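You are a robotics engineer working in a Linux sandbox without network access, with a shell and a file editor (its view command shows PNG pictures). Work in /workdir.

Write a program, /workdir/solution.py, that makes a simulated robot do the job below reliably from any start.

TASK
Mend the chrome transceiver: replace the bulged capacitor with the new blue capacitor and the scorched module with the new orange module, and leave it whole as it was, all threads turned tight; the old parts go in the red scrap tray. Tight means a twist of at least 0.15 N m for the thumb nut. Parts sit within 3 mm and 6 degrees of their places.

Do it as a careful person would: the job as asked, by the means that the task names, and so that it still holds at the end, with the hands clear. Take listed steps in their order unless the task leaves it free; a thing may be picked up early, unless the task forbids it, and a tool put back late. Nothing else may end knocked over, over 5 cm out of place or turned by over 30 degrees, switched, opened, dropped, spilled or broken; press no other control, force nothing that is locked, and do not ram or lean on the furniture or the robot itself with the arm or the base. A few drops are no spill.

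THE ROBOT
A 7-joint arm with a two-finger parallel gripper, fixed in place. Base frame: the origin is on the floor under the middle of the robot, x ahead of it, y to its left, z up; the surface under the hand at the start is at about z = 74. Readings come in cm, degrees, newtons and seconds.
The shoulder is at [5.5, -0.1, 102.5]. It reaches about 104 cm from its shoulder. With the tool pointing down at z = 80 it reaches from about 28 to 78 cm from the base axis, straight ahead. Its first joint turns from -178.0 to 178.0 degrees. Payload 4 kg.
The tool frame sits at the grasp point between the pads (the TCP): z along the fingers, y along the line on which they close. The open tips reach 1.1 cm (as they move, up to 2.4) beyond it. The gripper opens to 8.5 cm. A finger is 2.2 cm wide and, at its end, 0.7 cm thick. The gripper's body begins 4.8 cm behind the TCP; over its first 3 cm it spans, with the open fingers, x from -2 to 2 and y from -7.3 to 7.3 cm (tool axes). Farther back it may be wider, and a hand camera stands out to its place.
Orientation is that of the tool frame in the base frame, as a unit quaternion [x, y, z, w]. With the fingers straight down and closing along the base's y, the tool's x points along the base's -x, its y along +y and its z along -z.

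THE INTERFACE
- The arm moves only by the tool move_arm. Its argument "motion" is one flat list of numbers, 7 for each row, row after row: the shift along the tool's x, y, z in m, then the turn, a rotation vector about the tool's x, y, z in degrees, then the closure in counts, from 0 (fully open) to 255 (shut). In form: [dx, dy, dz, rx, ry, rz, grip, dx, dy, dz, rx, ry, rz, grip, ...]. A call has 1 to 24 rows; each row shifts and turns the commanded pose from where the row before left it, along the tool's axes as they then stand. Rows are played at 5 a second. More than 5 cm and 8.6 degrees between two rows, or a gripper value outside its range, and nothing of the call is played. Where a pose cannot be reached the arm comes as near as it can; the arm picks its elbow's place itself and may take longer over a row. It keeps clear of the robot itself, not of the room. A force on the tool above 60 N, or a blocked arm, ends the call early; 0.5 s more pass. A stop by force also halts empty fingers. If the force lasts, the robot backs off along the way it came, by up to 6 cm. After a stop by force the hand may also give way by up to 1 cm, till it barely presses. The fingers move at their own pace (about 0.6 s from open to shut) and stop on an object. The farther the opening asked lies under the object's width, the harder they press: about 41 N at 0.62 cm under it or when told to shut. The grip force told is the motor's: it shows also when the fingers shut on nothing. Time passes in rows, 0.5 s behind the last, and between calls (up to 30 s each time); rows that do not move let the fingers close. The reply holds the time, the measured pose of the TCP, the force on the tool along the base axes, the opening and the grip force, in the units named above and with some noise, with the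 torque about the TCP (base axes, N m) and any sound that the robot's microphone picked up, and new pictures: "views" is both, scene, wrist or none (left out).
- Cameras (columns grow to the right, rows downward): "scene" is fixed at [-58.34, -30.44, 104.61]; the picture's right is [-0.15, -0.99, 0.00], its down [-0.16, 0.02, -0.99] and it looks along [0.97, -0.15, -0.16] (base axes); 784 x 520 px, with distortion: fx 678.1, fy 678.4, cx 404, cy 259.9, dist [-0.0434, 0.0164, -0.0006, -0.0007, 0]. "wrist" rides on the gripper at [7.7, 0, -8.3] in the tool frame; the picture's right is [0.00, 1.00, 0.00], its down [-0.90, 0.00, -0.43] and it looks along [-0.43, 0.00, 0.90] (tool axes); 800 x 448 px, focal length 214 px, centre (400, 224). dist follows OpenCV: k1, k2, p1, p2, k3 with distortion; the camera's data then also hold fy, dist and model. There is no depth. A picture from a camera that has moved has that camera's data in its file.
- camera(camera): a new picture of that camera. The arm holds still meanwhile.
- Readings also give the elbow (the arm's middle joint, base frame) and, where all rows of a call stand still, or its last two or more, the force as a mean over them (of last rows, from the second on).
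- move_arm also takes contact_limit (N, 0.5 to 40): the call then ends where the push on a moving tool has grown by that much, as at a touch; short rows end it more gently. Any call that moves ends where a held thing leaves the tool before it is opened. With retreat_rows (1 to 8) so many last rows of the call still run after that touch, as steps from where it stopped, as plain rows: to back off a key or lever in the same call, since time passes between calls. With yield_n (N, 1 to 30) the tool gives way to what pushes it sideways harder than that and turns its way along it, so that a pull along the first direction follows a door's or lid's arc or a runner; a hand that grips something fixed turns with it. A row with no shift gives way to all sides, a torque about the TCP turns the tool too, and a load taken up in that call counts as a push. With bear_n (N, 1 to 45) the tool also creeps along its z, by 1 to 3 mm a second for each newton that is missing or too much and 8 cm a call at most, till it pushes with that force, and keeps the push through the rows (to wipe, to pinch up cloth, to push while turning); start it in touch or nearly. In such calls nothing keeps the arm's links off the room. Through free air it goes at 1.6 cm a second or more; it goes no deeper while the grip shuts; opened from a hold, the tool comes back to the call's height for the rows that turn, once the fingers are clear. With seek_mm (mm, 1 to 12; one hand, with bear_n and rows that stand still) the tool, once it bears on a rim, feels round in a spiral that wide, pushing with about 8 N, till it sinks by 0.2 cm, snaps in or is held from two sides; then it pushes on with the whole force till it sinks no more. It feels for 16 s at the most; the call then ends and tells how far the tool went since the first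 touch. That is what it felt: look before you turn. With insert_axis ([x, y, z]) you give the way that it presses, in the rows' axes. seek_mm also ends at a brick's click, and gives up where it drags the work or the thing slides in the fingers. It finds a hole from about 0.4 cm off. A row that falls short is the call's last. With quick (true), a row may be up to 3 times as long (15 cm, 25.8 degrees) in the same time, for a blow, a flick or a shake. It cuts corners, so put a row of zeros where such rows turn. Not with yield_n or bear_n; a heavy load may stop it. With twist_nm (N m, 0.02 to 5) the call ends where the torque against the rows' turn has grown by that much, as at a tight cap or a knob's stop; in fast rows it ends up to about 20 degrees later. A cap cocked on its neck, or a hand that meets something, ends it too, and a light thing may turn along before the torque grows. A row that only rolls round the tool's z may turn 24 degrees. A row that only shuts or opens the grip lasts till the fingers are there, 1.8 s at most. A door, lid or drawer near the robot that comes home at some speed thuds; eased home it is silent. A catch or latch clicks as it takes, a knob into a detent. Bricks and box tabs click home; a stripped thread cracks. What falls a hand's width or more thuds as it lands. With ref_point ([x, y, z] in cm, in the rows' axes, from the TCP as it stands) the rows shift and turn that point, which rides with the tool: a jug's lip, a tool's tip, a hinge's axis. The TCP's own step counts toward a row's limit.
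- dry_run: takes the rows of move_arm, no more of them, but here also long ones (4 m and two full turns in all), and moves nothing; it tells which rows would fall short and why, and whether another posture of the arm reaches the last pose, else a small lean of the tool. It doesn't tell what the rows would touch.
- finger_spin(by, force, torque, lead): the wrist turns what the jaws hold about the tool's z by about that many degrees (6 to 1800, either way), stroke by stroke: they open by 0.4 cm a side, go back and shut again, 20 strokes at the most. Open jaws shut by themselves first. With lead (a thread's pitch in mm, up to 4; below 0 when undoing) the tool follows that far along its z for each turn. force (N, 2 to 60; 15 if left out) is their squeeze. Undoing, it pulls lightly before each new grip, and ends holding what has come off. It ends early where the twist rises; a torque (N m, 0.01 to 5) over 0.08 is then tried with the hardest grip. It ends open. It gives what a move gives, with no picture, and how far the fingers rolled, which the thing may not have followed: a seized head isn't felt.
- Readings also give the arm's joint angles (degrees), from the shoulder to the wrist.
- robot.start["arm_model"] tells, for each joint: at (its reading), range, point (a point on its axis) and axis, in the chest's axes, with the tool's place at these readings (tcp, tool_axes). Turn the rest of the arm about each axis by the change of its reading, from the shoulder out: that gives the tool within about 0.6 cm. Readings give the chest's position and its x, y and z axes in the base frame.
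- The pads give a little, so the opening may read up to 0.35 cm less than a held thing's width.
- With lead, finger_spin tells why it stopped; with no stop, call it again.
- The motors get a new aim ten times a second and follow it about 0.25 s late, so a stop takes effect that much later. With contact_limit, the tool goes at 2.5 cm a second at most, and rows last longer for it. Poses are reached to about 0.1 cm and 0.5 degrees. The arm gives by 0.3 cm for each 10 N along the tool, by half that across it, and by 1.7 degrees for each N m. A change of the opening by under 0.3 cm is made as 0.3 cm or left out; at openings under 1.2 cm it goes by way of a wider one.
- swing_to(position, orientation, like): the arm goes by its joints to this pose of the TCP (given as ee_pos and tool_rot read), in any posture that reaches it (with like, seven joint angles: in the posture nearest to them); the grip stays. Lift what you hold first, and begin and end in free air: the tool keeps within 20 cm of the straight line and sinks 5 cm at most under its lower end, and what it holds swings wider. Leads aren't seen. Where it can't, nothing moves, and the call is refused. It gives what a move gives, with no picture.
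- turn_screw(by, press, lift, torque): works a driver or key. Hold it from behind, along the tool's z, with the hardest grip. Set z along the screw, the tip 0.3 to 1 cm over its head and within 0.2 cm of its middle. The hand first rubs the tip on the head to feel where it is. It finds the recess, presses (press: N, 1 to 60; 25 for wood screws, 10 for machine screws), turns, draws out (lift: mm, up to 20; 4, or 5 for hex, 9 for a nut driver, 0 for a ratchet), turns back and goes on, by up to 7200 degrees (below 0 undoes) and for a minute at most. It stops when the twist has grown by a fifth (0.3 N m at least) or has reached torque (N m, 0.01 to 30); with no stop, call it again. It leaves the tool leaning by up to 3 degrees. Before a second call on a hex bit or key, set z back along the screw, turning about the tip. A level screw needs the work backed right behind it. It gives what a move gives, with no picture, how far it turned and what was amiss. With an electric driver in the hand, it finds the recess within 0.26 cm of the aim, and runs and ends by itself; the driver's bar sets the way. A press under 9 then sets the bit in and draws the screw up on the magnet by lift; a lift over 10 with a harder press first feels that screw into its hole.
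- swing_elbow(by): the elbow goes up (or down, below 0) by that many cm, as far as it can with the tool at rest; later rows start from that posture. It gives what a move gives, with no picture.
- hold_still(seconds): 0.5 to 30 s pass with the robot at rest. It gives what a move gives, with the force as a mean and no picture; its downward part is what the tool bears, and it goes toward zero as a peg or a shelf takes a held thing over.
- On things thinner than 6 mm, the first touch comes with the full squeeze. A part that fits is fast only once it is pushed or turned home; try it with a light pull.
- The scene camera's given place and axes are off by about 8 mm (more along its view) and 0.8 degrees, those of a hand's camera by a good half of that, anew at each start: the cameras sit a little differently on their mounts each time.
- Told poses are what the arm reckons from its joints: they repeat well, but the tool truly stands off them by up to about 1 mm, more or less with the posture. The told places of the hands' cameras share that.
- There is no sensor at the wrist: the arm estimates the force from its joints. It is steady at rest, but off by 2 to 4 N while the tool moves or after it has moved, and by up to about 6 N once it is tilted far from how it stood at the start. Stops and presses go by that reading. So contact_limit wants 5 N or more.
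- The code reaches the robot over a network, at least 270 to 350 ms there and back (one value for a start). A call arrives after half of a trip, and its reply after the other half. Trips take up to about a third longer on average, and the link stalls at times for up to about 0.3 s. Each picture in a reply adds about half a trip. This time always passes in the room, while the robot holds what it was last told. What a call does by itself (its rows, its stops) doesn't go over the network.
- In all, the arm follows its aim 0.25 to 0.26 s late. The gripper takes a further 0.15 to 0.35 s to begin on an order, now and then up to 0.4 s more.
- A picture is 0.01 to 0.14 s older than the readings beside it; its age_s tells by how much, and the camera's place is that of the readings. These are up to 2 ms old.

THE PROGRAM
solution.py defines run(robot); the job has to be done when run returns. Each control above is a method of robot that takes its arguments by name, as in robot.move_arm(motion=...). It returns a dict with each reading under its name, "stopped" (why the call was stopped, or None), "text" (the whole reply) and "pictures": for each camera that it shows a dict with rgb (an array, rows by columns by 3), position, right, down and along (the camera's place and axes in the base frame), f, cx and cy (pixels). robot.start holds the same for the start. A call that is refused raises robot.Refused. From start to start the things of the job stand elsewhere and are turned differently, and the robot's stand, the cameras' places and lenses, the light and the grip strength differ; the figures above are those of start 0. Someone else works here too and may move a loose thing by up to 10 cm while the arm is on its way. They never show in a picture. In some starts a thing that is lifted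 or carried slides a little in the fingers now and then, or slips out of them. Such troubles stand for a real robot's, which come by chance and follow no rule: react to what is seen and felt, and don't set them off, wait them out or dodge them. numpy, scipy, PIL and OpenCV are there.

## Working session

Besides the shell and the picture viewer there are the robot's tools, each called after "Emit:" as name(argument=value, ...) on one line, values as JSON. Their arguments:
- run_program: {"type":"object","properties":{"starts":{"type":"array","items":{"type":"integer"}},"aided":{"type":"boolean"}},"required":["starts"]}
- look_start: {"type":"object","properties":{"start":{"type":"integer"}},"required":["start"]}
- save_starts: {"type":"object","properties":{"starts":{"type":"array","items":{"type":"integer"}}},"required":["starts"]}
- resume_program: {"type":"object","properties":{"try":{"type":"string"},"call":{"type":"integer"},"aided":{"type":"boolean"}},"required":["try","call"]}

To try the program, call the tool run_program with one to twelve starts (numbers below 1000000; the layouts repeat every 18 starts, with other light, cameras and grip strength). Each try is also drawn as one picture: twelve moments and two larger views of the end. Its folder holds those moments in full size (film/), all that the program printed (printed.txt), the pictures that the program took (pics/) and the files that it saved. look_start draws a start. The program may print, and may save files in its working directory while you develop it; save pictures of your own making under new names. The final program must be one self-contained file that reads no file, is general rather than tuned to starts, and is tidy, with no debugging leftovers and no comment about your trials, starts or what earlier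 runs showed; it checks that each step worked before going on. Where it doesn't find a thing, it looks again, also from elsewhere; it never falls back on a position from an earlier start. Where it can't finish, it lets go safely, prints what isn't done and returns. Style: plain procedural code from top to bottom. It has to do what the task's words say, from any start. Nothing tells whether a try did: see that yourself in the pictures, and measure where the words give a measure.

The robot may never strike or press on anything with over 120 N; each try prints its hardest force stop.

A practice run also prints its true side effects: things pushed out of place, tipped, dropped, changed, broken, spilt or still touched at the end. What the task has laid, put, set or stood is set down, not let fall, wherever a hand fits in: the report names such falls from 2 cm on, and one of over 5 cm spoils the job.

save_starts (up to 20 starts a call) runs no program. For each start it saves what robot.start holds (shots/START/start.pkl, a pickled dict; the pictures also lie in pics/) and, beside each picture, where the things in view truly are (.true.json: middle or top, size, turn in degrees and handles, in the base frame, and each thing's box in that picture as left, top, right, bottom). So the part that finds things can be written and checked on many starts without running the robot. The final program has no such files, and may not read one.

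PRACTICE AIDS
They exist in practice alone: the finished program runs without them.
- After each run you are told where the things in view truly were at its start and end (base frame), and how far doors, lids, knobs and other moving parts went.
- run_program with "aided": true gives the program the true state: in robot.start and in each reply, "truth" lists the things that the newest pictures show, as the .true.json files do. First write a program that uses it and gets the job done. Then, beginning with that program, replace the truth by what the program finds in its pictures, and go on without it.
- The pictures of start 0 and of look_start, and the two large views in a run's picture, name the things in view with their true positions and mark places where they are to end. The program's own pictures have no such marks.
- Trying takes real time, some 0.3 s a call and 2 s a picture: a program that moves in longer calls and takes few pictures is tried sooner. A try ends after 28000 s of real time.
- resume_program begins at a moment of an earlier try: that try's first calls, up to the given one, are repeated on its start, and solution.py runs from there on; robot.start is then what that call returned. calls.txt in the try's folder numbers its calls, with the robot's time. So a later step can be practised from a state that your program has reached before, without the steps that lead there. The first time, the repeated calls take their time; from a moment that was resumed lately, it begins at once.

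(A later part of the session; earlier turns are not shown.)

```bash
cd /workdir && cat src/a_head.py src/b_arm.py
```

```text
"""Mend the chrome transceiver: open it, change the capacitor and the module, and close it again.

Lengths are in cm and angles in degrees. Poses are 4 x 4 matrices in the work frame, which is laid
on the transceiver once it is found: x to the right, y away from the robot, z up from the floor.
A thing's own frame sits in the middle of its foot, and the fingers close along its y.
"""
from collections import namedtuple
from itertools import product
from types import SimpleNamespace

import cv2
import numpy as np
from numpy.linalg import inv, norm
from scipy.spatial.transform import Rotation

BENCH = 74.0
CRUISE, SAG = 89.0, 1.2
UPPER_ARM, FOREARM, WRIST_TO_TCP = 42.1, 31.4, 30.95
FULL_STRETCH = 72.8
FULL_OPENING = 8.51
FINGERTIP = 2.4
THINNEST = 1.4

CHASSIS = (21.5, 16.4, 6.2)
OPEN_CHASSIS = (21.0, 16.0, 6.0)
INNER_CHASSIS = (19.4, 14.6)
KNOBS, BOARD = 1.4, 1.0
SMALL_COMPONENTS = ((-8, 6.3), (0, 6.3), (5.8, 6.5), (7.3, 6.1), (-7.8, -5.8), (-6.5, -6), (1, -5.9), (3.5, -6), (5.5, -6), (7.5, -6))
TRAY = (12.0, 8.5, 2.2)
TRAY_FLOOR = 0.4
BLOCK = (10.0, 5.1, 1.3)
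BENCH_TINT = np.array([0.77, 1.0, 1.2])
MAP_CORNER, MAP_CELL, MAP_SHAPE = np.array([-44.0, -28.0]), 0.5, (88, 176)
SURVEY_SPOTS = ((22, -2), (0, -6), (-22, -2))
LOOKOUT = ((-37, -27), (42, 6))
BEHIND, BEHIND_SLOPE = 11.5, 0.3
RACK_POST, RACK_ROOM = np.array([-35.0, -52.0, 0.0]), 12.0

# size: length, width, height. pinch: width between the pads. hold: height of the TCP over the foot.
# seat: x, y, height of the foot and turn in the chassis. lead_in: the highest that a miss can end over
# the seat. rests: a part that stops lower than this over its seat has found it.
Part = namedtuple("Part", "size pinch hold seat lead_in rests")
PARTS = {
    "right nut": Part((2.7, 2.7, 2.5), 2.7, 3.2, (8.8, 0, 6.2, 90), 1.2, 0.8),
    "left nut": Part((2.7, 2.7, 2.5), 2.7, 3.2, (-8.8, 0, 6.2, 90), 1.2, 0.8),
    "cover": Part((21.5, 16.4, 1.4), 1.4, 5.1, (0, 0, 4.8, 180), 1.4, 0.25),
    "speaker": Part((10.2, 4.4, 1.7), 4.4, 2.6, (-4.1, 1.23, 3.8, 90), 1.2, 0.25),
    "can": Part((4.9, 4.1, 3.1), 4.1, 3.8, (4.0, 1.23, 1.0, 180), 2.4, 0.9),
    "old capacitor": Part((1.8, 1.8, 2.7), 1.8, 3.8, (-4.1, 1.23, 1.0, 180), 0.6, 0.9),
    "new capacitor": Part((1.8, 1.8, 2.4), 1.8, 3.7, (-4.1, 1.23, 1.0, 180), 0.6, 0.9),
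    "old module": Part((3.0, 2.0, 2.4), 2.0, 3.5, (4.0, 1.23, 1.0, 180), 0.8, 0.9),
    "new module": Part((3.0, 2.0, 2.4), 2.0, 3.5, (4.0, 1.23, 1.0, 180), 0.8, 0.9),
}
NUTS = ("right nut", "left nut")
NUT_NECK = (1.5, 1.2)
PINS = 0.3
SPEAKER_PERCHES = ((6.0, 0), (3.8, 0), (3.8, 15), (1.0, 18), (1.0, 35))
LATCHED = ("new capacitor", "new module", "can")
HANDLE = (7.5, 1.4, 4.4)
PITCH, TIGHT = 1.0, 0.25
SLIDE = 0.3
AIMS = ((0, 0), (0.2, 0), (-0.2, 0))

# goal: pose of the tool. width: between the pads. way: how the part is to rest when it is set down.
# cost: 0 for the grasp that puts a part in, and from PLAIN on for one that only moves it as it lies.
Grasp = namedtuple("Grasp", "goal width cost way")
PLAIN, AWKWARD = 0.9, 1.6

S = SimpleNamespace()


class Mishap(Exception):
    """A step went wrong in a way that a fresh attempt may mend."""


class Stuck(Exception):
    """The job cannot be carried on."""


# ---------------------------------------------------------------- geometry

def pose(x=0.0, y=0.0, z=0.0, yaw=0.0, tilt=0.0, roll=0.0):
    result = np.eye(4)
    result[:3, :3] = Rotation.from_euler("ZYX", [yaw, tilt, roll], degrees=True).as_matrix()
    result[:3, 3] = x, y, z
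    return result


def hand_pose(x, y, z, yaw, tilt=0.0):
    """The tool pointing down, its camera on the side that yaw names; tilt swings the fingers that way."""
    return pose(x, y, z, yaw) @ np.diag([1.0, -1.0, -1.0, 1.0]) @ pose(tilt=tilt)


def raised(frame, by):
    return pose(z=by) @ frame


def at_height(frame, z):
    return raised(frame, z - frame[2, 3])


def yaw_of(frame):
    x, y = (frame[1, 1], -frame[0, 1]) if abs(frame[2, 1]) < 0.7 else frame[:2, 0]
    return np.degrees(np.arctan2(y, x))


def is_upright(frame):
    return frame[2, 2] > 0.8


def is_lying(frame):
    return abs(frame[2, 2]) <= 0.8


def turn_between(first, second):
    return Rotation.from_matrix(first[:3, :3].T @ second[:3, :3]).as_rotvec(degrees=True)


def gap_between(first, second):
    return norm(first[:2, 3] - second[:2, 3])


def carried(frame, points):
    return points @ frame[:3, :3].T + frame[:3, 3]


def rectangle(length, width, *heights):
    return np.array([(x * length / 2, y * width / 2, z) for z in heights for x, y in ((-1, -1), (1, -1), (1, 1), (-1, 1))])


def circle(diameter, *heights):
    angles = np.radians(np.arange(0, 360, 15))
    return np.array([(diameter / 2 * np.cos(a), diameter / 2 * np.sin(a), z) for z in heights for a in angles])


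def size_of(name):
    return TRAY if name == "tray" else PARTS[name].size


def middle_of(name, frame):
    return carried(frame, np.array([0, 0, size_of(name)[2] / 2]))


def solid_of(name):
    length, width, height = size_of(name)
    if name in NUTS:
        return np.vstack([circle(length, NUT_NECK[1], height), circle(NUT_NECK[0], 0)])
    return rectangle(length, width, 0, height)


def resting(name, frame):
    """The pose of a thing that is turned like frame and rests on the level z = 0, its middle over the origin."""
    return pose(*-middle_of(name, frame)[:2], -carried(frame, solid_of(name))[:, 2].min()) @ frame


def is_round(name):
    return size_of(name)[0] == size_of(name)[1]


def turned_over(name, frame, turn):
    """The pose of a thing that is turned in its own axes, with its body on the same spot and level as before."""
    body = np.array([0, 0, (size_of(name)[2] + PINS * name.startswith("new")) / 2])
    way = resting(name, frame @ turn)
    return pose(*(carried(frame, body) - carried(way, body))[:2], carried(frame, solid_of(name))[:, 2].min()) @ way


def seat_of(name):
    return S.chassis @ pose(*PARTS[name].seat)


def places():
    return {**S.place, **{name: seat_of(name) for name in S.seated}}


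# ---------------------------------------------------------------- the arm

def posture(goal, stretch=71.3):
    """Joint angles that reach goal with the elbow up, or None where that comes close to a limit or the rack."""
    goal = S.world @ goal
    wrist = goal[:3, 3] - WRIST_TO_TCP * goal[:3, 2] - S.shoulder
    span, heading = norm(wrist), np.degrees(np.arctan2(wrist[1], wrist[0]))
    if not 29 < span < stretch:
        return None
    elbow = np.arccos((span ** 2 - UPPER_ARM ** 2 - FOREARM ** 2) / (2 * UPPER_ARM * FOREARM))
    lift = np.arccos(wrist[2] / span) - np.arctan2(FOREARM * np.sin(elbow), UPPER_ARM + FOREARM * np.cos(elbow))
    lift, elbow = np.degrees([lift, elbow])
    rest = inv(pose(yaw=heading, tilt=lift + elbow)) @ goal @ pose(yaw=180)
    roll, bend, spin = Rotation.from_matrix(rest[:3, :3]).as_euler("ZYZ", degrees=True)
    if abs(roll) > 110 or not 12 < bend < 110 or abs(spin) > 150:
        return None
    # With the wrist rolled and nearly straight, the arm swings its elbow out as it moves.
    if heading + 10 * abs(np.sin(np.radians(roll)) / np.tan(np.radians(bend))) > S.leftmost:
        return None
    return [heading, lift, 0.0, elbow, -roll, bend, -spin]


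def tool_at(joints):
    """The pose of the TCP at these joint angles."""
    heading, lift, twist, elbow, roll, bend, spin = joints
    wrist = pose(*S.shoulder, heading, lift) @ pose(0, 0, UPPER_ARM, -twist, elbow) @ pose(0, 0, FOREARM, -roll, bend)
    return inv(S.world) @ wrist @ pose(0, 0, WRIST_TO_TCP, 180 - spin)


def tool():
    """The measured pose of the TCP."""
    result = pose(*S.reply["ee_pos"])
    result[:3, :3] = Rotation.from_quat(S.reply["tool_rot"]).as_matrix()
    return inv(S.world) @ result


def note(reply):
    """Keep a reply, and notice a part that has left the fingers."""
    S.reply = reply
    S.snapped = S.snapped or "snap" in reply["text"]
    if S.held and (reply["width"] < THINNEST - 0.6 or "left the tool" in reply["text"]):
        name = S.fallen = S.held
        S.held, S.aim = None, tool()
        S.tumbled.add(name)
        S.place[name] = pose(*S.aim[:2, 3], BENCH, yaw_of(S.aim @ S.grasp))
        raise Mishap(f"the {name} slipped out of the fingers")
    return reply


def play(rows, **options):
    return note(S.robot.move_arm(motion=[float(value) for row in rows for value in [*row, S.grip]], **options))


def move(goal, step=4.5, **options):
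    """Go to goal in a straight line. Tells whether the tool got there without a stop."""
    start = S.aim
    turn, shift = turn_between(start, goal), goal[:3, 3] - start[:3, 3]
    count = int(max(1, np.ceil(norm(shift) / step), np.ceil(norm(turn) / 8)))
    rows = []
    for index in range(count):
        axes = start[:3, :3] @ Rotation.from_rotvec(turn * index / count, degrees=True).as_matrix()
        rows.append([*(axes.T @ shift / count / 100), *(turn / count)])
    for first in range(0, count, 24):
        reply = play(rows[first:first + 24], **options)
        if "out of reach" in reply["text"]:
            S.aim = tool()
            raise Mishap("a place was out of reach")
        if reply["stopped"]:
            done = (tool()[:3, 3] - start[:3, 3]) @ shift / max(shift @ shift, 1e-9)
            S.aim = pose(*(shift * (done - 1))) @ goal
            if not options:
                S.aim = tool()
                raise Mishap("the arm was stopped on its way")
            return False
    off = tool()[:3, 3] - goal[:3, 3]
    S.aim = pose(*off) @ goal if norm(off) > 0.25 else goal
    return True


def rest(**options):
    return play([[0] * 6] * 2, **options)


def rise(height=CRUISE):
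    if S.aim[2, 3] < height - 0.7:
        move(at_height(S.aim, height))


def swing_leg(goal):
    """Go to goal by the joints, in one sweep. Tells whether the arm found a way."""
    joints, target = posture(goal, FULL_STRETCH), S.world @ goal
    if joints is None:
        return False
    try:
        note(S.robot.swing_to(position=target[:3, 3].tolist(), like=[float(angle) for angle in joints],
                              orientation=Rotation.from_matrix(target[:3, :3]).as_quat().tolist()))
    except S.robot.Refused:
        return False
    S.aim = goal
    if S.reply["stopped"] or norm(tool()[:3, 3] - goal[:3, 3]) > 1:
        S.aim = tool()
        raise Mishap("the arm was stopped on its way")
    return True


def swing(goal):
    """Go to goal by the joints, by way of a higher stop where the tool would sag. Tells whether the arm found a way."""
    joints = posture(goal, FULL_STRETCH)
    if joints is None:
        return False
    lowest = min(map(tool_at, np.linspace(S.reply["joint angles"], joints, 11)[1:-1]), key=lambda frame: frame[2, 3])
    sag = CRUISE - lowest[2, 3]
    return (sag < SAG or swing_leg(raised(lowest, 1.5 * sag))) and swing_leg(goal)


def facing_out(spot, z, tilt=0.0):
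    """The tool over a spot, or as near to it as the arm is at ease, its camera on the side away from the robot."""
    shoulder = carried(inv(S.world), S.shoulder)[:2]
    x, y = spot - shoulder
    return pose(*shoulder, 0, np.degrees(np.arctan2(y, x))) @ hand_pose(np.clip(np.hypot(x, y), 40, 55), 0, z, 0, tilt)


def travel(goal):
    """Go up, and across to goal, which has to be in free air; in stages where one swing won't do."""
    rise()
    if swing(goal):
        return
    if posture(goal, FULL_STRETCH) is None:
        raise Mishap("a place was out of reach")
    stages = [facing_out(spot, CRUISE + 4) for spot in np.linspace(S.aim[:2, 3], goal[:2, 3], 3)]
    for stage in (*stages, goal):
        if not swing(stage):
            move(stage)


def lower(goal, expected, step=0.2):
    """Go down to goal or to a touch; a touch more than expected over goal is felt twice. Gives the height left."""
    before = None
    for _ in range(5):
        arrived = move(goal, step=step, contact_limit=6)
        left = tool()[2, 3] - goal[2, 3]
        if arrived and left > 0.25:
            continue
        if arrived:
            return 0.0
        if left <= expected or (before is not None and abs(left - before) < 0.15):
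            break
        before = left
        move(raised(S.aim, 0.5))
    return left


def feel_in(force):
    """Bear on the held part and feel round for its seat, then ease off. Tells whether it found a hold."""
    reply = play([[0] * 6] * 3, bear_n=force, seek_mm=3)
    if not reply["stopped"]:
        play([[0] * 6] * 4, bear_n=4)
    S.aim = tool()
    return "sank" in reply["text"]


def open_to(width):
    S.held = None
    S.grip = int(round(np.clip(254 * (1 - width / FULL_OPENING), 0, 255)))
    play([[0] * 6])


def shut():
    S.grip = 255
    return play([[0] * 6])["width"]
```

```bash
cd /workdir && cat src/c_find.py
```

```text
# ---------------------------------------------------------------- finding things

def snap():
    return view_of(rest(views="wrist"))


def look(x, y, height, yaw=90):
    """Bring the camera over a spot of the bench, or as near as the arm gets, and take a picture."""
    spot = np.clip([x, y], *LOOKOUT)
    inward = carried(inv(S.world), S.shoulder)[:2] - spot
    for back in (0, 2, -2, 4, -4, 7, -7, 10, -10, 15, -15, 20, 25):
        for tilt in (6, 14):
            camera = hand_pose(*(spot + back * inward / norm(inward)), BENCH + height, yaw, tilt)
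            goal = camera @ pose(-7.7, 0, 8.3)
            goal = at_height(goal, max(goal[2, 3], CRUISE))
            if posture(goal) is not None:
                travel(goal)
                return snap()
    raise Mishap("a place was out of reach")


def overlook(spot):
    """Take a wide view straight down from high over a spot."""
    travel(facing_out(spot, BENCH + 32, 25))
    return snap()


def bench_in(view):
    """The outline of the bench top as far as a view shows it."""
    grid = ground_grid(camera_of(view)[:2, 3] - 70, 1.0, (140, 140), BENCH)
    bare = sample(tone_of(view, "bench") * clear_of(view), pixels_of(view, grid)) > 0.5
    bare = cv2.morphologyEx(bare.astype(np.uint8), cv2.MORPH_OPEN, np.ones((4, 4)))
    return cv2.convexHull(grid[bare > 0][:, :2].astype(np.float32))[:, 0] if bare.any() else np.zeros((3, 2))


def lay_work_frame(cover):
    cover = S.world @ cover
    away = cover[:2, 1] @ (cover[:2, 3] - S.shoulder[:2]) > 0
    S.world, S.bench = at_height(cover, 0) @ pose(yaw=0 if away else 180), None
    S.aim, S.chassis = tool(), pose(z=BENCH)


def find_transceiver():
    """Lay the work frame on the transceiver, and learn from its cover how the camera sits on the hand."""
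    S.world, S.mount = np.eye(4), np.eye(4)
    S.aim, view, before = tool(), snap(), None
    for attempt in range(5):
        balance_colours(view)
        S.bench = bench_in(view)
        score, frame = search(view, "far cover", pose(*camera_of(view)[:2, 3], BENCH + 4.8), 55, range(0, 180, 5))
        if score > 0.42 and before is not None and gap_between(frame, before) < 8:
            break
        way, before = frame[:2, 3] - S.aim[:2, 3], frame
        view = overlook(S.aim[:2, 3] + way * (1 if score > 0.45 else min(1, 6 * attempt / norm(way))))
    else:
        raise Mishap("the transceiver is nowhere to be seen")
    lay_work_frame(frame)
    view = look(0, 0, 30)
    balance_colours(view)
    score, frame = search(view, "cover", pose(z=BENCH + 4.8), 12, range(-90, 90, 2))
    if score < 0.55:
        raise Mishap("the transceiver could not be made out")
    lay_work_frame(frame)
    views = [view, look(0, -1, 32, 20), look(0, -1, 32, 160), look(14, -2, 27), look(-14, -2, 27)]
    frame, share = fit_outline(views, "cover", pose(z=BENCH + 4.8), (12, 8, 4, 2, 2), calibrate=True)
    if share < 0.45:
        raise Mishap("the transceiver could not be made out")
    lay_work_frame(frame)
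    x, y, _ = carried(S.world, RACK_POST) - S.shoulder
    S.leftmost = np.degrees(np.arctan2(y, x) - np.arcsin(min(RACK_ROOM / np.hypot(x, y), 1)))


def find_chassis():
    """Measure where the transceiver stands now, by its cover or by its open rim."""
    kind, level = ("cover", 4.8) if "cover" in S.seated else ("chassis", 0.0)
    for aside, height in ((0, 28), (0, 28), (6, 36), (-6, 36), (0, 28)):
        view = look(S.chassis[0, 3] + aside, S.chassis[1, 3], height)
        score, frame = search(view, kind, raised(S.chassis, level), 13, range(-30, 31, 2))
        if score > 0.4:
            frame, share = fit_outline([view], kind, frame, (8, 4, 2))
            moved = gap_between(frame, S.chassis)
            S.chassis = at_height(frame, BENCH)
            if share > 0.45 and moved < 2:
                S.earlier = view, places()
                return
    raise Mishap("the transceiver could not be made out")


def hiding(name):
    """The known things that could be taken for the named one."""
    boxes = [(S.chassis, *CHASSIS), (S.chassis @ pose(0, -KNOBS), *CHASSIS[:2], 4.5)]
    if "cover" in S.seated:
        boxes.append((S.chassis, CHASSIS[0] - 1, 3.0, 9.2))
    for other, frame in S.place.items():
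        if other not in (name, "tray"):
            boxes += boxes_of(other, frame)
    return boxes


def best_of(matches):
    return max(matches, key=lambda match: match[0])


def sight(view, name, spot, radius):
    """The best match of a loose thing within radius of a spot: (score, pose)."""
    boxes = hiding(name)
    return best_of(search(view, kind, pose(*spot, BENCH) @ way, radius, yaws, boxes) for kind, way, yaws in ways_to_rest(name))


def over_tray(spot):
    return "tray" in S.place and clearance(np.array([[*spot, BENCH]]), [(S.place["tray"], *TRAY)]) < -0.8


def profile_of(view, tone, frame, length, ys):
    """The mean of a tone along strips that run in the frame's x, at these y."""
    strips = np.array([[(x, y, 0) for x in np.linspace(-length / 2, length / 2, 7)] for y in ys])
    return sample(tone_of(view, tone), pixels_of(view, carried(frame, strips))).mean(axis=1)


def colour_on_top(view, name, frame):
    """How much of its body's colour a new part shows on top, where it has a metal disc or a white stripe."""
    top = frame @ pose(z=PARTS[name].size[2])
    if name == "can":
        return 1 - profile_of(view, "bare", top, 2.4, np.linspace(-1.2, 1.2, 7)).mean()
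    if is_round(name):
        return profile_of(view, "blue", top, 0.8, np.linspace(-0.4, 0.4, 7)).mean()
    warmth = profile_of(view, "warmth", top, 1.6, np.linspace(-0.9, 0.9, 19))
    return ramp((warmth[5:-5] / np.minimum(warmth[:-10], warmth[10:])).min(), 0.5, 1)


def shows_bar(frame, views):
    """Whether a bright bar runs across the flat speaker's top, as it does when that lies on its face."""
    top = raised(frame @ pose(z=PARTS["speaker"].size[2] / 2), 0.7)
    lights = [profile_of(view, "light", top, 4.0, (-1.7, 0, 1.7)) for view in views]
    return max(middle / max(left, right, 0.01) for left, middle, right in lights) > 1.4


def shows_mark(name, frame, views):
    return is_upright(frame) and min(colour_on_top(view, name, frame) for view in views) < 0.2


def mark_up(name, frame, views):
    """Of the poses of a new part that have this outline, the one whose z runs to the side with the mark."""
    if shows_mark(name, frame, views):
        return frame
    choices = []
    for roll in range(0, 360, 90 if name == "new module" else 180):
        way, colour = turned_over(name, frame, pose(roll=roll)), 0.45
        if is_upright(way):
            colour = min(colour_on_top(view, name, way) for view in views)
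        elif is_lying(way):
            spot, along = middle_of(name, way) + 15 * way[:3, 2], np.degrees(np.arctan2(way[1, 2], way[0, 2]))
            colour = colour_on_top(look(*spot[:2], 24, (along + 90) % 180), name, way)
        choices.append((-colour, way))
    return best_of(choices)[1]


def settle(views, name, kind, frame):
    """Fit a thing's outline on the level of the bench, unless it plainly rests on something higher."""
    boxes, spot = hiding(name), middle_of(name, frame)[:2]
    lifted, share = fit_outline(views, kind, frame, (7, 4, 2), boxes, rise_by=2)
    on_block = clearance(np.array([[*spot, BENCH]]), S.fixtures) < 0
    rise_by = lifted[2, 3] - frame[2, 3]
    if rise_by > (0.3 if on_block else 0.9):
        return lifted, share - 0.3 * (not on_block)
    return fit_outline(views, kind, raised(lifted, -rise_by), (3, 2), boxes)


def pose_in(views, name, spot):
    """The pose of a thing near a spot, in the way of resting that fits the views best; None where none fits."""
    fits, floor = [], pose(*spot, BENCH + TRAY_FLOOR * (name != "tray" and over_tray(spot)))
    for kind, way, yaws in ways_to_rest(name):
        score, frame = best_of(search(view, kind, floor @ way, 2, yaws, hiding(name)) for view in views)
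        if score > 0.5:
            frame, share = settle(views, name, kind, frame)
            if name == "speaker" and not is_lying(frame) and shows_bar(frame, views) == is_upright(frame):
                continue
            if min(score, share) > 0.85 or (name == "new module" and share > 0.4 and shows_mark(name, frame, views)):
                return frame
            if share > 0.5:
                unlikely = name.endswith("capacitor") and not (is_upright(frame) or is_lying(frame))
                fits.append((score + share - 0.25 * unlikely, frame))
    return best_of(fits)[1] if fits else None


def measure(name, spot, radius=12):
    """Take two close views of a thing near a spot. Gives its pose, or None where it is not there."""
    height = 30 if name == "cover" else 24
    first = look(spot[0] - 5, spot[1], height)
    score, frame = sight(first, name, spot, radius)
    if score < 0.4:
        return None
    spot = middle_of(name, frame)[:2]
    second = look(spot[0] + 5, spot[1], height)
    if norm(camera_of(first)[:2, 3] - spot) > 8:
        first = look(spot[0] - 5, spot[1], height)
    frame = pose_in([first, second], name, spot)
    if frame is not None and (name.startswith("new") or name == "can" and is_lying(frame)):
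        return mark_up(name, frame, [first, second])
    return frame


def guesses(name):
    """Spots where a thing may be: where it was last, then what wide views of the bench suggest."""
    if name in S.place:
        spot = middle_of(name, S.place[name])[:2]
        yield spot
        yield spot - (0, 6)
    for x, y in SURVEY_SPOTS:
        score, frame = sight(look(x, y, 36), name, (x, y), 24)
        if score > 0.35:
            yield middle_of(name, frame)[:2]


def remember(name, frame):
    """Note a thing's pose: of those that look alike, the one that is nearest to the last."""
    last = S.place.get(name, frame)
    S.place[name] = min((turned_over(name, frame, pose(yaw=turn)) for turn in (0, 180)), key=lambda way: norm(turn_between(way, last)))


def find(name):
    """The pose of a loose thing wherever it is on the bench, or None."""
    return next((frame for spot in guesses(name) for frame in [measure(name, spot)] if frame is not None), None)


def locate(name):
    """Find a loose thing afresh."""
    frame = find(name)
    if frame is None:
        raise Mishap(f"the {name} is nowhere to be seen")
    remember(name, frame)


def can_in_chassis(view):
    """The pose of the can where the view shows a change in the open chassis, by its edges from all sides; or None."""
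    grid = carried(S.chassis, ground_grid(np.array(INNER_CHASSIS) / -2, 0.1, (146, 194), BOARD + 2.5))
    weights = cv2.GaussianBlur(sample(tone_of(view, "inside"), pixels_of(view, grid)), (0, 0), 15).ravel()
    if weights.max() < 0.2:
        return None
    spots = np.random.default_rng(0).choice(grid.reshape(-1, 3), 60000, p=weights / weights.sum())
    spots[:, 2] = BENCH + BOARD + np.linspace(-1, 2, len(spots)).clip(0)
    views = [view] + [look(*carried(S.chassis, np.array([x, y, 0]))[:2], 24) for x, y in ((-5, -4), (8, -4), (2, 6))]
    speaker = [(seat_of("speaker"), 6.4, 4.8, 1.7), (seat_of("speaker"), 10.6, 2.6, 0.2)] * ("speaker" in S.seated)
    score, frame = fit_box(views, PARTS["can"].size, spots, speaker)
    return frame if score > 0.5 else None


def find_change(name):
    """The rough pose of a fallen part, by what has changed since the last look at the transceiver; or None."""
    earlier, place = S.earlier
    travel(earlier.aim)
    open_to(earlier.opening)
    view, level = snap(), CHASSIS[2] if "cover" in S.seated else BOARD
    changed = changes_between(view, earlier, 0.1 if name in NUTS else 0.3)
    old_place = clear_of(view) - clear_of(view, boxes_of(name, place[name]))
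    if name in NUTS and (changed * old_place).sum() > 0.4 * old_place.sum():
        # The gap that a nut has left, and its image in the cover, are as dark and as round as the nut.
        changed *= clear_of(view, [(raised(place[name], -2.5), 3.2, 3.2, 5.0)])
    else:
        changed = np.maximum(changed, 0.5 * old_place)
    changed *= clear_of(earlier) * (1 - tone_of(view, "green")) * (1 - tone_of(view, "bare"))
    inside = 1 - clear_of(view, [(raised(S.chassis, level), *INNER_CHASSIS, PARTS[name].size[2])])
    view.tones.update(anywhere=changed, inside=changed * inside, outside=changed * clear_of(view, [(S.chassis, *CHASSIS)]))
    regions = [("inside", raised(S.chassis, level), 10), ("outside", pose(*S.place[name][:2, 3], BENCH), 18)]
    if name == "can":
        frame, regions = can_in_chassis(view), regions[1:]
        if frame is not None:
            return frame
    trials = [(region, floor @ way, radius, kind, yaws)
              for (region, floor, radius), (kind, way, yaws) in product(regions, ways_to_rest(name))]
    if name == "speaker":
        perches = [raised(S.chassis, height) @ resting(name, pose(tilt=tilt)) for height, tilt in SPEAKER_PERCHES]
        trials += [("anywhere", perch, 12, name, range(0, 360, 8)) for perch in perches]
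    matches = []
    for region, near, radius, kind, yaws in trials:
        _, near = search(view, kind, near, radius, yaws, tone=region)
        matches.append((*search(view, kind, near, 1.5, range(-9, 10, 3), tone=region), kind, region))
    fits = []
    for score, near, kind, region in matches:
        if score > max(0.35, best_of(matches)[0] - 0.13):
            frame, share = fit_outline([view], kind, near, (4, 2), tone=region)
            unlikely = name.endswith("capacitor") and not is_lying(frame)
            fits.append((score + share - 0.3 * unlikely, frame if share > 0.5 else near))
    return best_of(fits)[1] if fits else None


def find_fallen_cover():
    """The pose of the cover after a fall: flat on the bench, on top of the chassis or leaning on it."""
    (x, y), yaw = S.place["cover"][:2, 3], yaw_of(S.place["cover"])
    views = [look(x + aside, y, 34) for aside in (-8, 8)]
    boxes = [box for name, frame in S.place.items() if name not in ("cover", "tray") for box in boxes_of(name, frame)]
    fits = []
    for height, tilt in ((0, 0), (5.5, 0), (3, 17), (3, -17)):
        near = pose(x, y, BENCH + height, yaw, tilt)
        _, frame = best_of(search(view, "fallen cover", near, 12, range(-90, 90, 5), boxes) for view in views)
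        fits.append(fit_outline(views, "fallen cover", frame, (12, 8, 4, 2), boxes, rise_by=3, lean_by=15)[::-1])
    share, frame = best_of(fits)
    if share < 0.3:
        raise Mishap("the cover is nowhere to be seen")
    return frame


def map_bench(views):
    """Map the bare bench top, and take its outline: nothing is looked for beyond that."""
    grid = ground_grid(MAP_CORNER, MAP_CELL, MAP_SHAPE, BENCH)
    bare = np.zeros(MAP_SHAPE, np.uint8)
    for view in views:
        bare |= sample(tone_of(view, "bare") * clear_of(view, hiding("tray")), pixels_of(view, grid)) > 0.5
    S.bare = cv2.medianBlur(bare, 3)
    wide = cv2.morphologyEx(S.bare, cv2.MORPH_OPEN, np.ones((11, 11)), borderValue=0)
    points = grid[cv2.erode(wide, np.ones((3, 3))) > 0][:, :2]
    S.bench = cv2.convexHull(np.vstack([points, points * (1, 0) + (0, BEHIND + 6.5)]).astype(np.float32))[:, 0]


def survey():
    """Map the bench, and find the tray, the new parts and the wooden blocks on it."""
    views = [look(x, y, 36) for x, y in SURVEY_SPOTS]
    map_bench(views)
    for name in ("tray", "new module", "new capacitor"):
        score, frame = best_of(sight(view, name, spot, 24) for view, spot in zip(views, SURVEY_SPOTS))
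        if score > 0.45:
            S.place[name] = frame
            for box, length, width, _ in boxes_of(name, frame):
                corners = carried(box, rectangle(length + 1.5, width + 1.5, 0))
                fill_hull(S.bare, (corners[:, :2] - MAP_CORNER) / MAP_CELL, 1)
    S.fixtures.clear()
    for view, spot in zip(views, SURVEY_SPOTS):
        for _ in range(2):
            boxes = hiding("block") + S.fixtures
            score, frame = search(view, "block", pose(*spot, BENCH), 22, range(0, 180, 6), boxes)
            if score > 0.6:
                S.fixtures.append((fit_outline(views, "block", frame, boxes=boxes)[0], *BLOCK))
    locate("tray")
    locate("new module")
    find_chassis()
```

```bash
cd /workdir && cat src/d_plan.py
```

```text
# ---------------------------------------------------------------- room for the hand and the parts

def hand_points(opening):
    """Points on the outside of the hand, in the tool frame."""
    half = opening / 2
    tip = np.interp(opening, [3, 4, 6, FULL_OPENING], [2.4, 2.26, 1.9, 1.1])
    slabs = [(-1.1, 1.1, (half, half + 0.7), tip), (-1.9, 1.9, (half + 1, half + 2, half + 3), -2.2),
             (-1.9, 1.9, (half + 4,), -4.5), (-2, 2, (6.9,), -7), (-2, 2, (0, 2, 4.3), -4.8)]
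    slabs += [(-1.1, 1.1, (half, half + 0.7, half + 1.35), z) for z in (tip - 0.5, 0.5, -0.6, -1.7)]
    slabs += [(-5.4, 0, (0, 1.6), z) for z in (-8.3, -12)] + [(6, 9.6, (0, 1.4), z) for z in (-8, -11.6)]
    slabs += [(-3.7, 3.7, (0, 3), z) for z in (-10, -14, -19, -24)] + [(0, 8, (0, 4.5), -13.7)]
    return np.array([(x, side * y, z) for back, front, ys, z in slabs
                     for x in np.linspace(back, front, 5) for y in ys for side in (-1, 1)])


def footprint(length, width, z=0.0):
    return np.array([(x * length / 2, y * width / 2, z) for x in np.linspace(-1, 1, 7) for y in np.linspace(-1, 1, 7)])


def walls_of(frame, length, width, height, wall):
    return ([(frame @ pose(side * (length - wall) / 2), wall, width, height) for side in (-1, 1)]
            + [(frame @ pose(0, side * (width - wall) / 2), length, wall, height) for side in (-1, 1)])


def boxes_of(name, frame):
    """A loose thing as upright boxes: (pose, length, width, height)."""
    if name == "tray":
        return walls_of(frame, *TRAY, 0.6)
    if is_upright(frame):
        return [(frame, *PARTS[name].size)] + ([(frame, *HANDLE)] if name == "cover" else [])
    level = pose(yaw=yaw_of(frame))
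    points = carried(inv(level) @ frame, solid_of(name))
    low, high = points.min(axis=0), points.max(axis=0)
    return [(level @ pose(*(low + high)[:2] / 2, low[2]), *(high - low))]


def obstacles(leave_out=None):
    """All that the hand must keep clear of, as boxes."""
    boxes = [(S.chassis @ pose(0, -(CHASSIS[1] + KNOBS) / 2), CHASSIS[0] - 3, KNOBS, 4.5), *S.fixtures]
    boxes += [(S.chassis @ pose(PARTS[name].seat[0]), 1.4, 1.4, 7.4) for name in NUTS]
    if "cover" in S.seated:
        boxes.append((S.chassis, *CHASSIS))
    else:
        boxes += walls_of(S.chassis, *OPEN_CHASSIS, 0.4) + [(S.chassis, *OPEN_CHASSIS[:2], BOARD)]
        boxes += [(at_height(seat_of("speaker"), BENCH) @ pose(side * 4.1), 1.0, 1.0, 5.0) for side in (-1, 1)]
        boxes += [(seat_of("can"), 4.9, 4.1, 0.5), (seat_of("new capacitor"), 2.2, 2.2, 0.5)]
        boxes += [(S.chassis @ pose(x, y), 1.0, 1.0, BOARD + 1.2) for x, y in SMALL_COMPONENTS]
    for name, frame in places().items():
        if name != leave_out:
            boxes += boxes_of(name, frame)
    return boxes


def clearance(points, boxes):
    """The least distance from the points to the boxes, each taken as standing on the bench."""
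    least = np.inf
    for frame, length, width, height in boxes:
        local = carried(inv(frame), points)
        out = np.column_stack([abs(local[:, 0]) - length / 2, abs(local[:, 1]) - width / 2, local[:, 2] - height])
        least = min(least, (norm(np.maximum(out, 0), axis=1) + np.minimum(out.max(axis=1), 0)).min())
    return least


def hand_room(goal, opening, boxes):
    """How much room the hand has at goal; below zero it would touch something or can't get there."""
    if posture(goal) is None or posture(at_height(goal, CRUISE)) is None:
        return -9.0
    points = carried(goal, hand_points(opening))
    behind = (BEHIND + BEHIND_SLOPE * (points[:, 2] - BENCH) - points[:, 1]).min()
    return min(clearance(points, boxes), behind, 5 * (points[:, 2].min() - BENCH))


def upright_grasps(name, frame):
    """Grasps of a standing part. That of no cost is the one for putting it in."""
    part = PARTS[name]
    turns = range(0, 360, 15 if is_round(name) else 90 if name.endswith(("module", "can")) else 180)
    offsets = [(0, 0)] if is_round(name) else product((0, 0.8, -0.8), (0, 0.5))
    for (aside, higher), turn, tilt in product(offsets, turns, (0, -12, 12, -24, 24, -36, 36)):
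        crosswise = not is_round(name) and turn % 180 == 90
        goal = frame @ pose(yaw=turn) @ hand_pose(aside, 0, part.hold - 1.4 + higher, 0, tilt) @ pose(z=-1.4)
        cost = abs(tilt) / 150 + (abs(aside) + higher) / 8 + 0.01 * crosswise
        yield Grasp(goal, part.size[0] if crosswise else part.pinch, cost and cost + 0.4, pose())


def tip_pose(x, lift, yaw, tilt):
    """The tool with the middle of its fingertips at x, and their lower corners at the height lift."""
    return hand_pose(x, 0, lift + 1.1 * np.sin(np.radians(abs(tilt))), yaw, tilt) @ pose(z=-FINGERTIP)


def plain_grasps(name, frame):
    """Grasps by which a part is moved just as it lies; one that is askew to it may turn it a little."""
    box, length, width, height = boxes_of(name, frame)[0]
    way = pose() if is_upright(frame) else resting(name, frame)
    on_edge = 0.0 if is_round(name) else np.sin(2 * np.arccos(min(abs(box[:3, 2] @ frame[:3, :3]).max(), 1)))
    height -= 1.2 * on_edge
    shifts, lifts = np.linspace(-1, 1, 5) * (2 if length > 6 else 1), np.arange(max(height - 2.4, 0.25), height - 0.7, 0.3)
    for turn, tilt, shift, lift in product(range(0, 360, 15), (0, -15, 15, -30, 30), shifts, lifts):
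        along, across = (width, length) if 45 < turn % 180 < 135 else (length, width)
        askew = np.radians(abs((turn + 45) % 90 - 45)) * (is_lying(frame) or not is_round(name))
        span = across * np.cos(askew) + min(along, across + 1) * np.sin(askew)
        rolls_out = is_round(name) and is_lying(frame) and not 45 < turn % 180 < 135 and lift > width / 2 - 0.3
        if across < 6 and askew < 0.6 and not rolls_out:
            cost = PLAIN + askew + abs(tilt) / 150 + abs(shift) / along + abs(height - 2.1 - lift) / 3 + 0.2 * (across > along)
            goal = box @ pose(yaw=turn) @ tip_pose(shift, lift, 0, tilt)
            yield Grasp(goal, span, cost + 2 * on_edge * (1 - abs(goal[:3, 1] @ frame[:3, :3]).max()), way)


def righting_grasps(name, frame):
    """Slanting grasps that leave room to set a tipped part down a quarter turn nearer to upright."""
    box, length, width, height = boxes_of(name, frame)[0]
    for turn in range(0, 360, 30 if is_round(name) and not is_lying(frame) else 90):
        side = box @ pose(yaw=turn)
        if is_lying(frame) and side[:3, 0] @ frame[:3, 2] > -0.5:
            continue
        along, across = (width, length) if turn % 180 == 90 else (length, width)
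        after = pose() if is_lying(frame) else resting(name, pose(tilt=90) @ inv(side) @ frame)
        for (yaw, tilt), lift in product(((180, -28), (180, -35), (180, -42), (0, 45)), (0.25, 0.5)):
            x = min(along / 2, 1.2) - 0.35 - 1.1 * np.cos(np.radians(tilt))
            cost = 0.2 + abs(abs(tilt) - 38) / 100 + lift / 2 + tilt / 900
            yield Grasp(side @ tip_pose(x, lift + max(height - 3, 0), yaw, tilt), across, cost, after)


def toppling_grasps(name, frame):
    """Grasps by which a tipped flat part is set down leaning so far that it sinks onto its foot."""
    if is_lying(frame):
        leaning = resting(name, pose(roll=45 * np.sign(frame[2, 1])))
        yield from (grasp._replace(cost=grasp.cost - 0.7, way=leaning) for grasp in plain_grasps(name, frame) if grasp.cost < 1.2)
        return
    box, _, width, _ = boxes_of(name, frame)[0]
    for turn, tilt in product((0, 180), (50, 56, 62)):
        side = box @ pose(yaw=turn)
        leaning = pose(-3) @ resting(name, pose(tilt=112) @ inv(side) @ frame)
        yield Grasp(side @ tip_pose(-1.2, 0.25, 0, tilt), width, 0.3 + abs(tilt - 56) / 100, leaning)


def useful_grasps(name, frame):
    """The grasps that bring a part nearer to where it belongs."""
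    if is_upright(frame):
        return upright_grasps(name, frame)
    if name.startswith("old"):
        return plain_grasps(name, frame)
    return toppling_grasps(name, frame) if name == "speaker" else righting_grasps(name, frame)


def best_grasp(name, frame, grasps, play_rooms):
    """The grasp with the most room and its opening, or None twice where none has room.

    If it can, it lies across the last one, which sets a part straight, differs from those that failed,
    and takes the part the same way round as it came out of its seat.
    """
    boxes, best = obstacles(name), (-np.inf, None, None)
    for grasp, play_room in product(sorted(grasps, key=lambda grasp: grasp.cost), play_rooms):
        opening = min(grasp.width + play_room, FULL_OPENING)
        merit = 0.1 * play_room - grasp.cost - 0.15 * abs(grasp.goal[:3, 1] @ S.pinched_along.get(name, np.zeros(3)))
        merit -= 0.4 * sum(abs(goal[:3, 1] @ grasp.goal[:3, 1]) > 0.9 and goal[:3, 2] @ grasp.goal[:3, 2] > 0.98 for goal in S.missed)
        merit -= 0.1 * (name in ("can", "speaker", "cover") and grasp.goal[:3, 0] @ frame[:3, 0] < 0)
        room = hand_room(grasp.goal, opening, boxes) if merit + 0.8 > best[0] else -9.0
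        closing = (hand_room(grasp.goal, width, boxes) for width in np.arange(grasp.width - 1, opening, 0.3))
        if room > -0.1 and all(left > -0.1 for left in closing):
            merit += min(room, 0.8) - abs(posture(grasp.goal)[6]) / 2000
            turns_it = 0 < grasp.cost < PLAIN and not is_upright(frame)
            if merit > best[0] and not (turns_it and free_spot(name, inv(grasp.goal) @ frame, grasp.width + 1.0, grasp.way) is None):
                best = merit, grasp, opening
    return best[1:]


def best_stroke(name, frame):
    """How the shut fingertips can draw a part from a tight place: their poses at the start and the end, or None."""
    box, length, width, height = boxes_of(name, frame)[0]
    boxes, core, best = obstacles(name), carried(box, footprint(length - 1.2, width - 1.2, 1.0)), (-np.inf, None)
    walls = [wall for wall in boxes if wall[0][2, 3] + wall[3] > box[2, 3] + 1.0 and clearance(core, [wall]) < 6]
    for heading, reach in product(range(0, 360, 15), (3.5, 2.5, 1.5)):
        way, steps = pose(yaw=heading)[:3, 0], np.arange(0, reach + 0.1, 0.5)
        rooms = np.array([[clearance(core + step * way, [wall]) for wall in walls] + [2.5] for step in steps])
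        if (rooms < np.minimum(rooms[0], 0.7) - 0.25).any():
            continue
        for tilt, yaw, ahead, aside in product((0, 15), range(0, 180, 30), (0, 0.4, 0.8), (0, 0.5, -0.5)):
            tried = sum(norm((box[:3, 3] + reach * way - goal[:3, 3])[:2]) < 1 for goal in S.missed)
            merit = rooms[-1].min() - (ahead + abs(aside)) / 3 - tried - tilt / 30
            spots = [box[:3, 3] + carried(pose(yaw=heading), np.array([ahead + step, aside, 0])) for step in steps]
            poses = [pose(x, y) @ tip_pose(0, z + height, yaw, tilt) for x, y, z in spots]
            if merit > best[0] and all(hand_room(goal, 0, boxes) > 0.2 for goal in poses):
                best = merit, (poses[0], poses[-1])
    return best[1]


def room_map(boxes):
    """For each cell of the bench map, how far it is from the nearest box or anything else but bare bench."""
    free = S.bare.astype(np.uint8)
    for frame, length, width, _ in boxes + [(S.place["tray"], *TRAY), (S.chassis, *CHASSIS)]:
        fill_hull(free, (carried(frame, rectangle(length, width, 0))[:, :2] - MAP_CORNER) / MAP_CELL)
    return cv2.distanceTransform(np.pad(free, 1), cv2.DIST_L2, 5)[1:-1, 1:-1] * MAP_CELL


def free_spot(name, grasp, opening, way):
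    """Where a part that sits in the hand as grasp tells can rest in that way, with room to take it again.

    A part that could roll is kept away from the edge of the bench, and a lying one is best righted
    when its top does not point away from the robot.
    """
    length, width, _ = PARTS[name].size
    kept = [box for other, frame in S.kept_for.items() if other != name for box in boxes_of(other, frame)]
    for margin, spare, take_again in ((1.0, kept, True), (0.4, kept, True), (0.4, [], True), (0.4, [], False)):
        boxes = obstacles(name) + spare
        rooms = room_map(boxes)
        rows, columns = np.nonzero(rooms[::2, ::2] > width / 2 + margin - 0.5)
        spots = MAP_CORNER + 2 * MAP_CELL * np.column_stack([columns, rows])
        options = []
        for yaw in range(0, 360, 90 if name in ("cover", "speaker", "can") else 30):
            cells = (spots[:, None] + carried(pose(yaw=yaw), footprint(length, width))[:, :2] - MAP_CORNER) / MAP_CELL
            cells = np.clip(cells.round().astype(int), 0, np.array(rooms.shape[::-1]) - 1)
            room = rooms[cells[..., 1], cells[..., 0]].min(axis=1)
            turn = norm(turn_between(S.aim, pose(yaw=yaw) @ way @ inv(grasp)))
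            merit = np.minimum(room, 3.0) - 0.05 * norm(spots - S.chassis[:2, 3], axis=1) - turn / 150
            merit += 0.25 * is_round(name) * np.minimum(spots[:, 1] - S.bench[:, 1].min(), 12)
            merit -= 2 * (is_lying(way) and (pose(yaw=yaw) @ way)[1, 2] > 0.7)
            options += [(merit[index], *spots[index], yaw) for index in np.nonzero(room > margin)[0]]
        for _, x, y, yaw in sorted(options, reverse=True):
            frame = pose(x, y, BENCH, yaw) @ way
            if x < LOOKOUT[0][0] + 4 or hand_room(frame @ inv(grasp), opening, boxes) < margin:
                continue
            if not take_again or any(cost <= (0 if is_upright(way) else 0.5) and hand_room(goal, pinch + 1.2, boxes) > margin
                                     for goal, pinch, cost, _ in useful_grasps(name, frame)):
                return frame
    return None


def tray_spot(name):
    """Where in the tray to stand the held part, clear of the rim and of what is there."""
    boxes, best = obstacles(), (-np.inf, None)
    body = np.vstack([footprint(*PARTS[name].size[:2]), footprint(*PARTS[name].size)])
    for tilt, x, y, yaw in product((0, 12, -12, 24, -24, 36, -36), np.arange(-3.5, 3.6), (-1.5, 0, 1.5), range(0, 360, 30)):
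        frame = S.place["tray"] @ pose(x, y, TRAY_FLOOR + abs(tilt) / 45, yaw, tilt) @ S.way
        goal = frame @ inv(S.grasp)
        ease = 0.05 * abs(x) - abs(tilt) / 40 - norm(turn_between(S.aim, goal)) / 600
        if ease + 1.2 > best[0]:
            room = min(clearance(carried(frame, body), boxes), hand_room(goal, S.held_width + 0.8, boxes), 1.2)
            if room > -0.5:
                best = best_of([best, (ease + room - (room < 0.2), frame)])
    if best[1] is None:
        raise Mishap("the tray is out of reach")
    return best[1]


def in_tray(name):
    return over_tray(middle_of(name, S.place[name])[:2])
```

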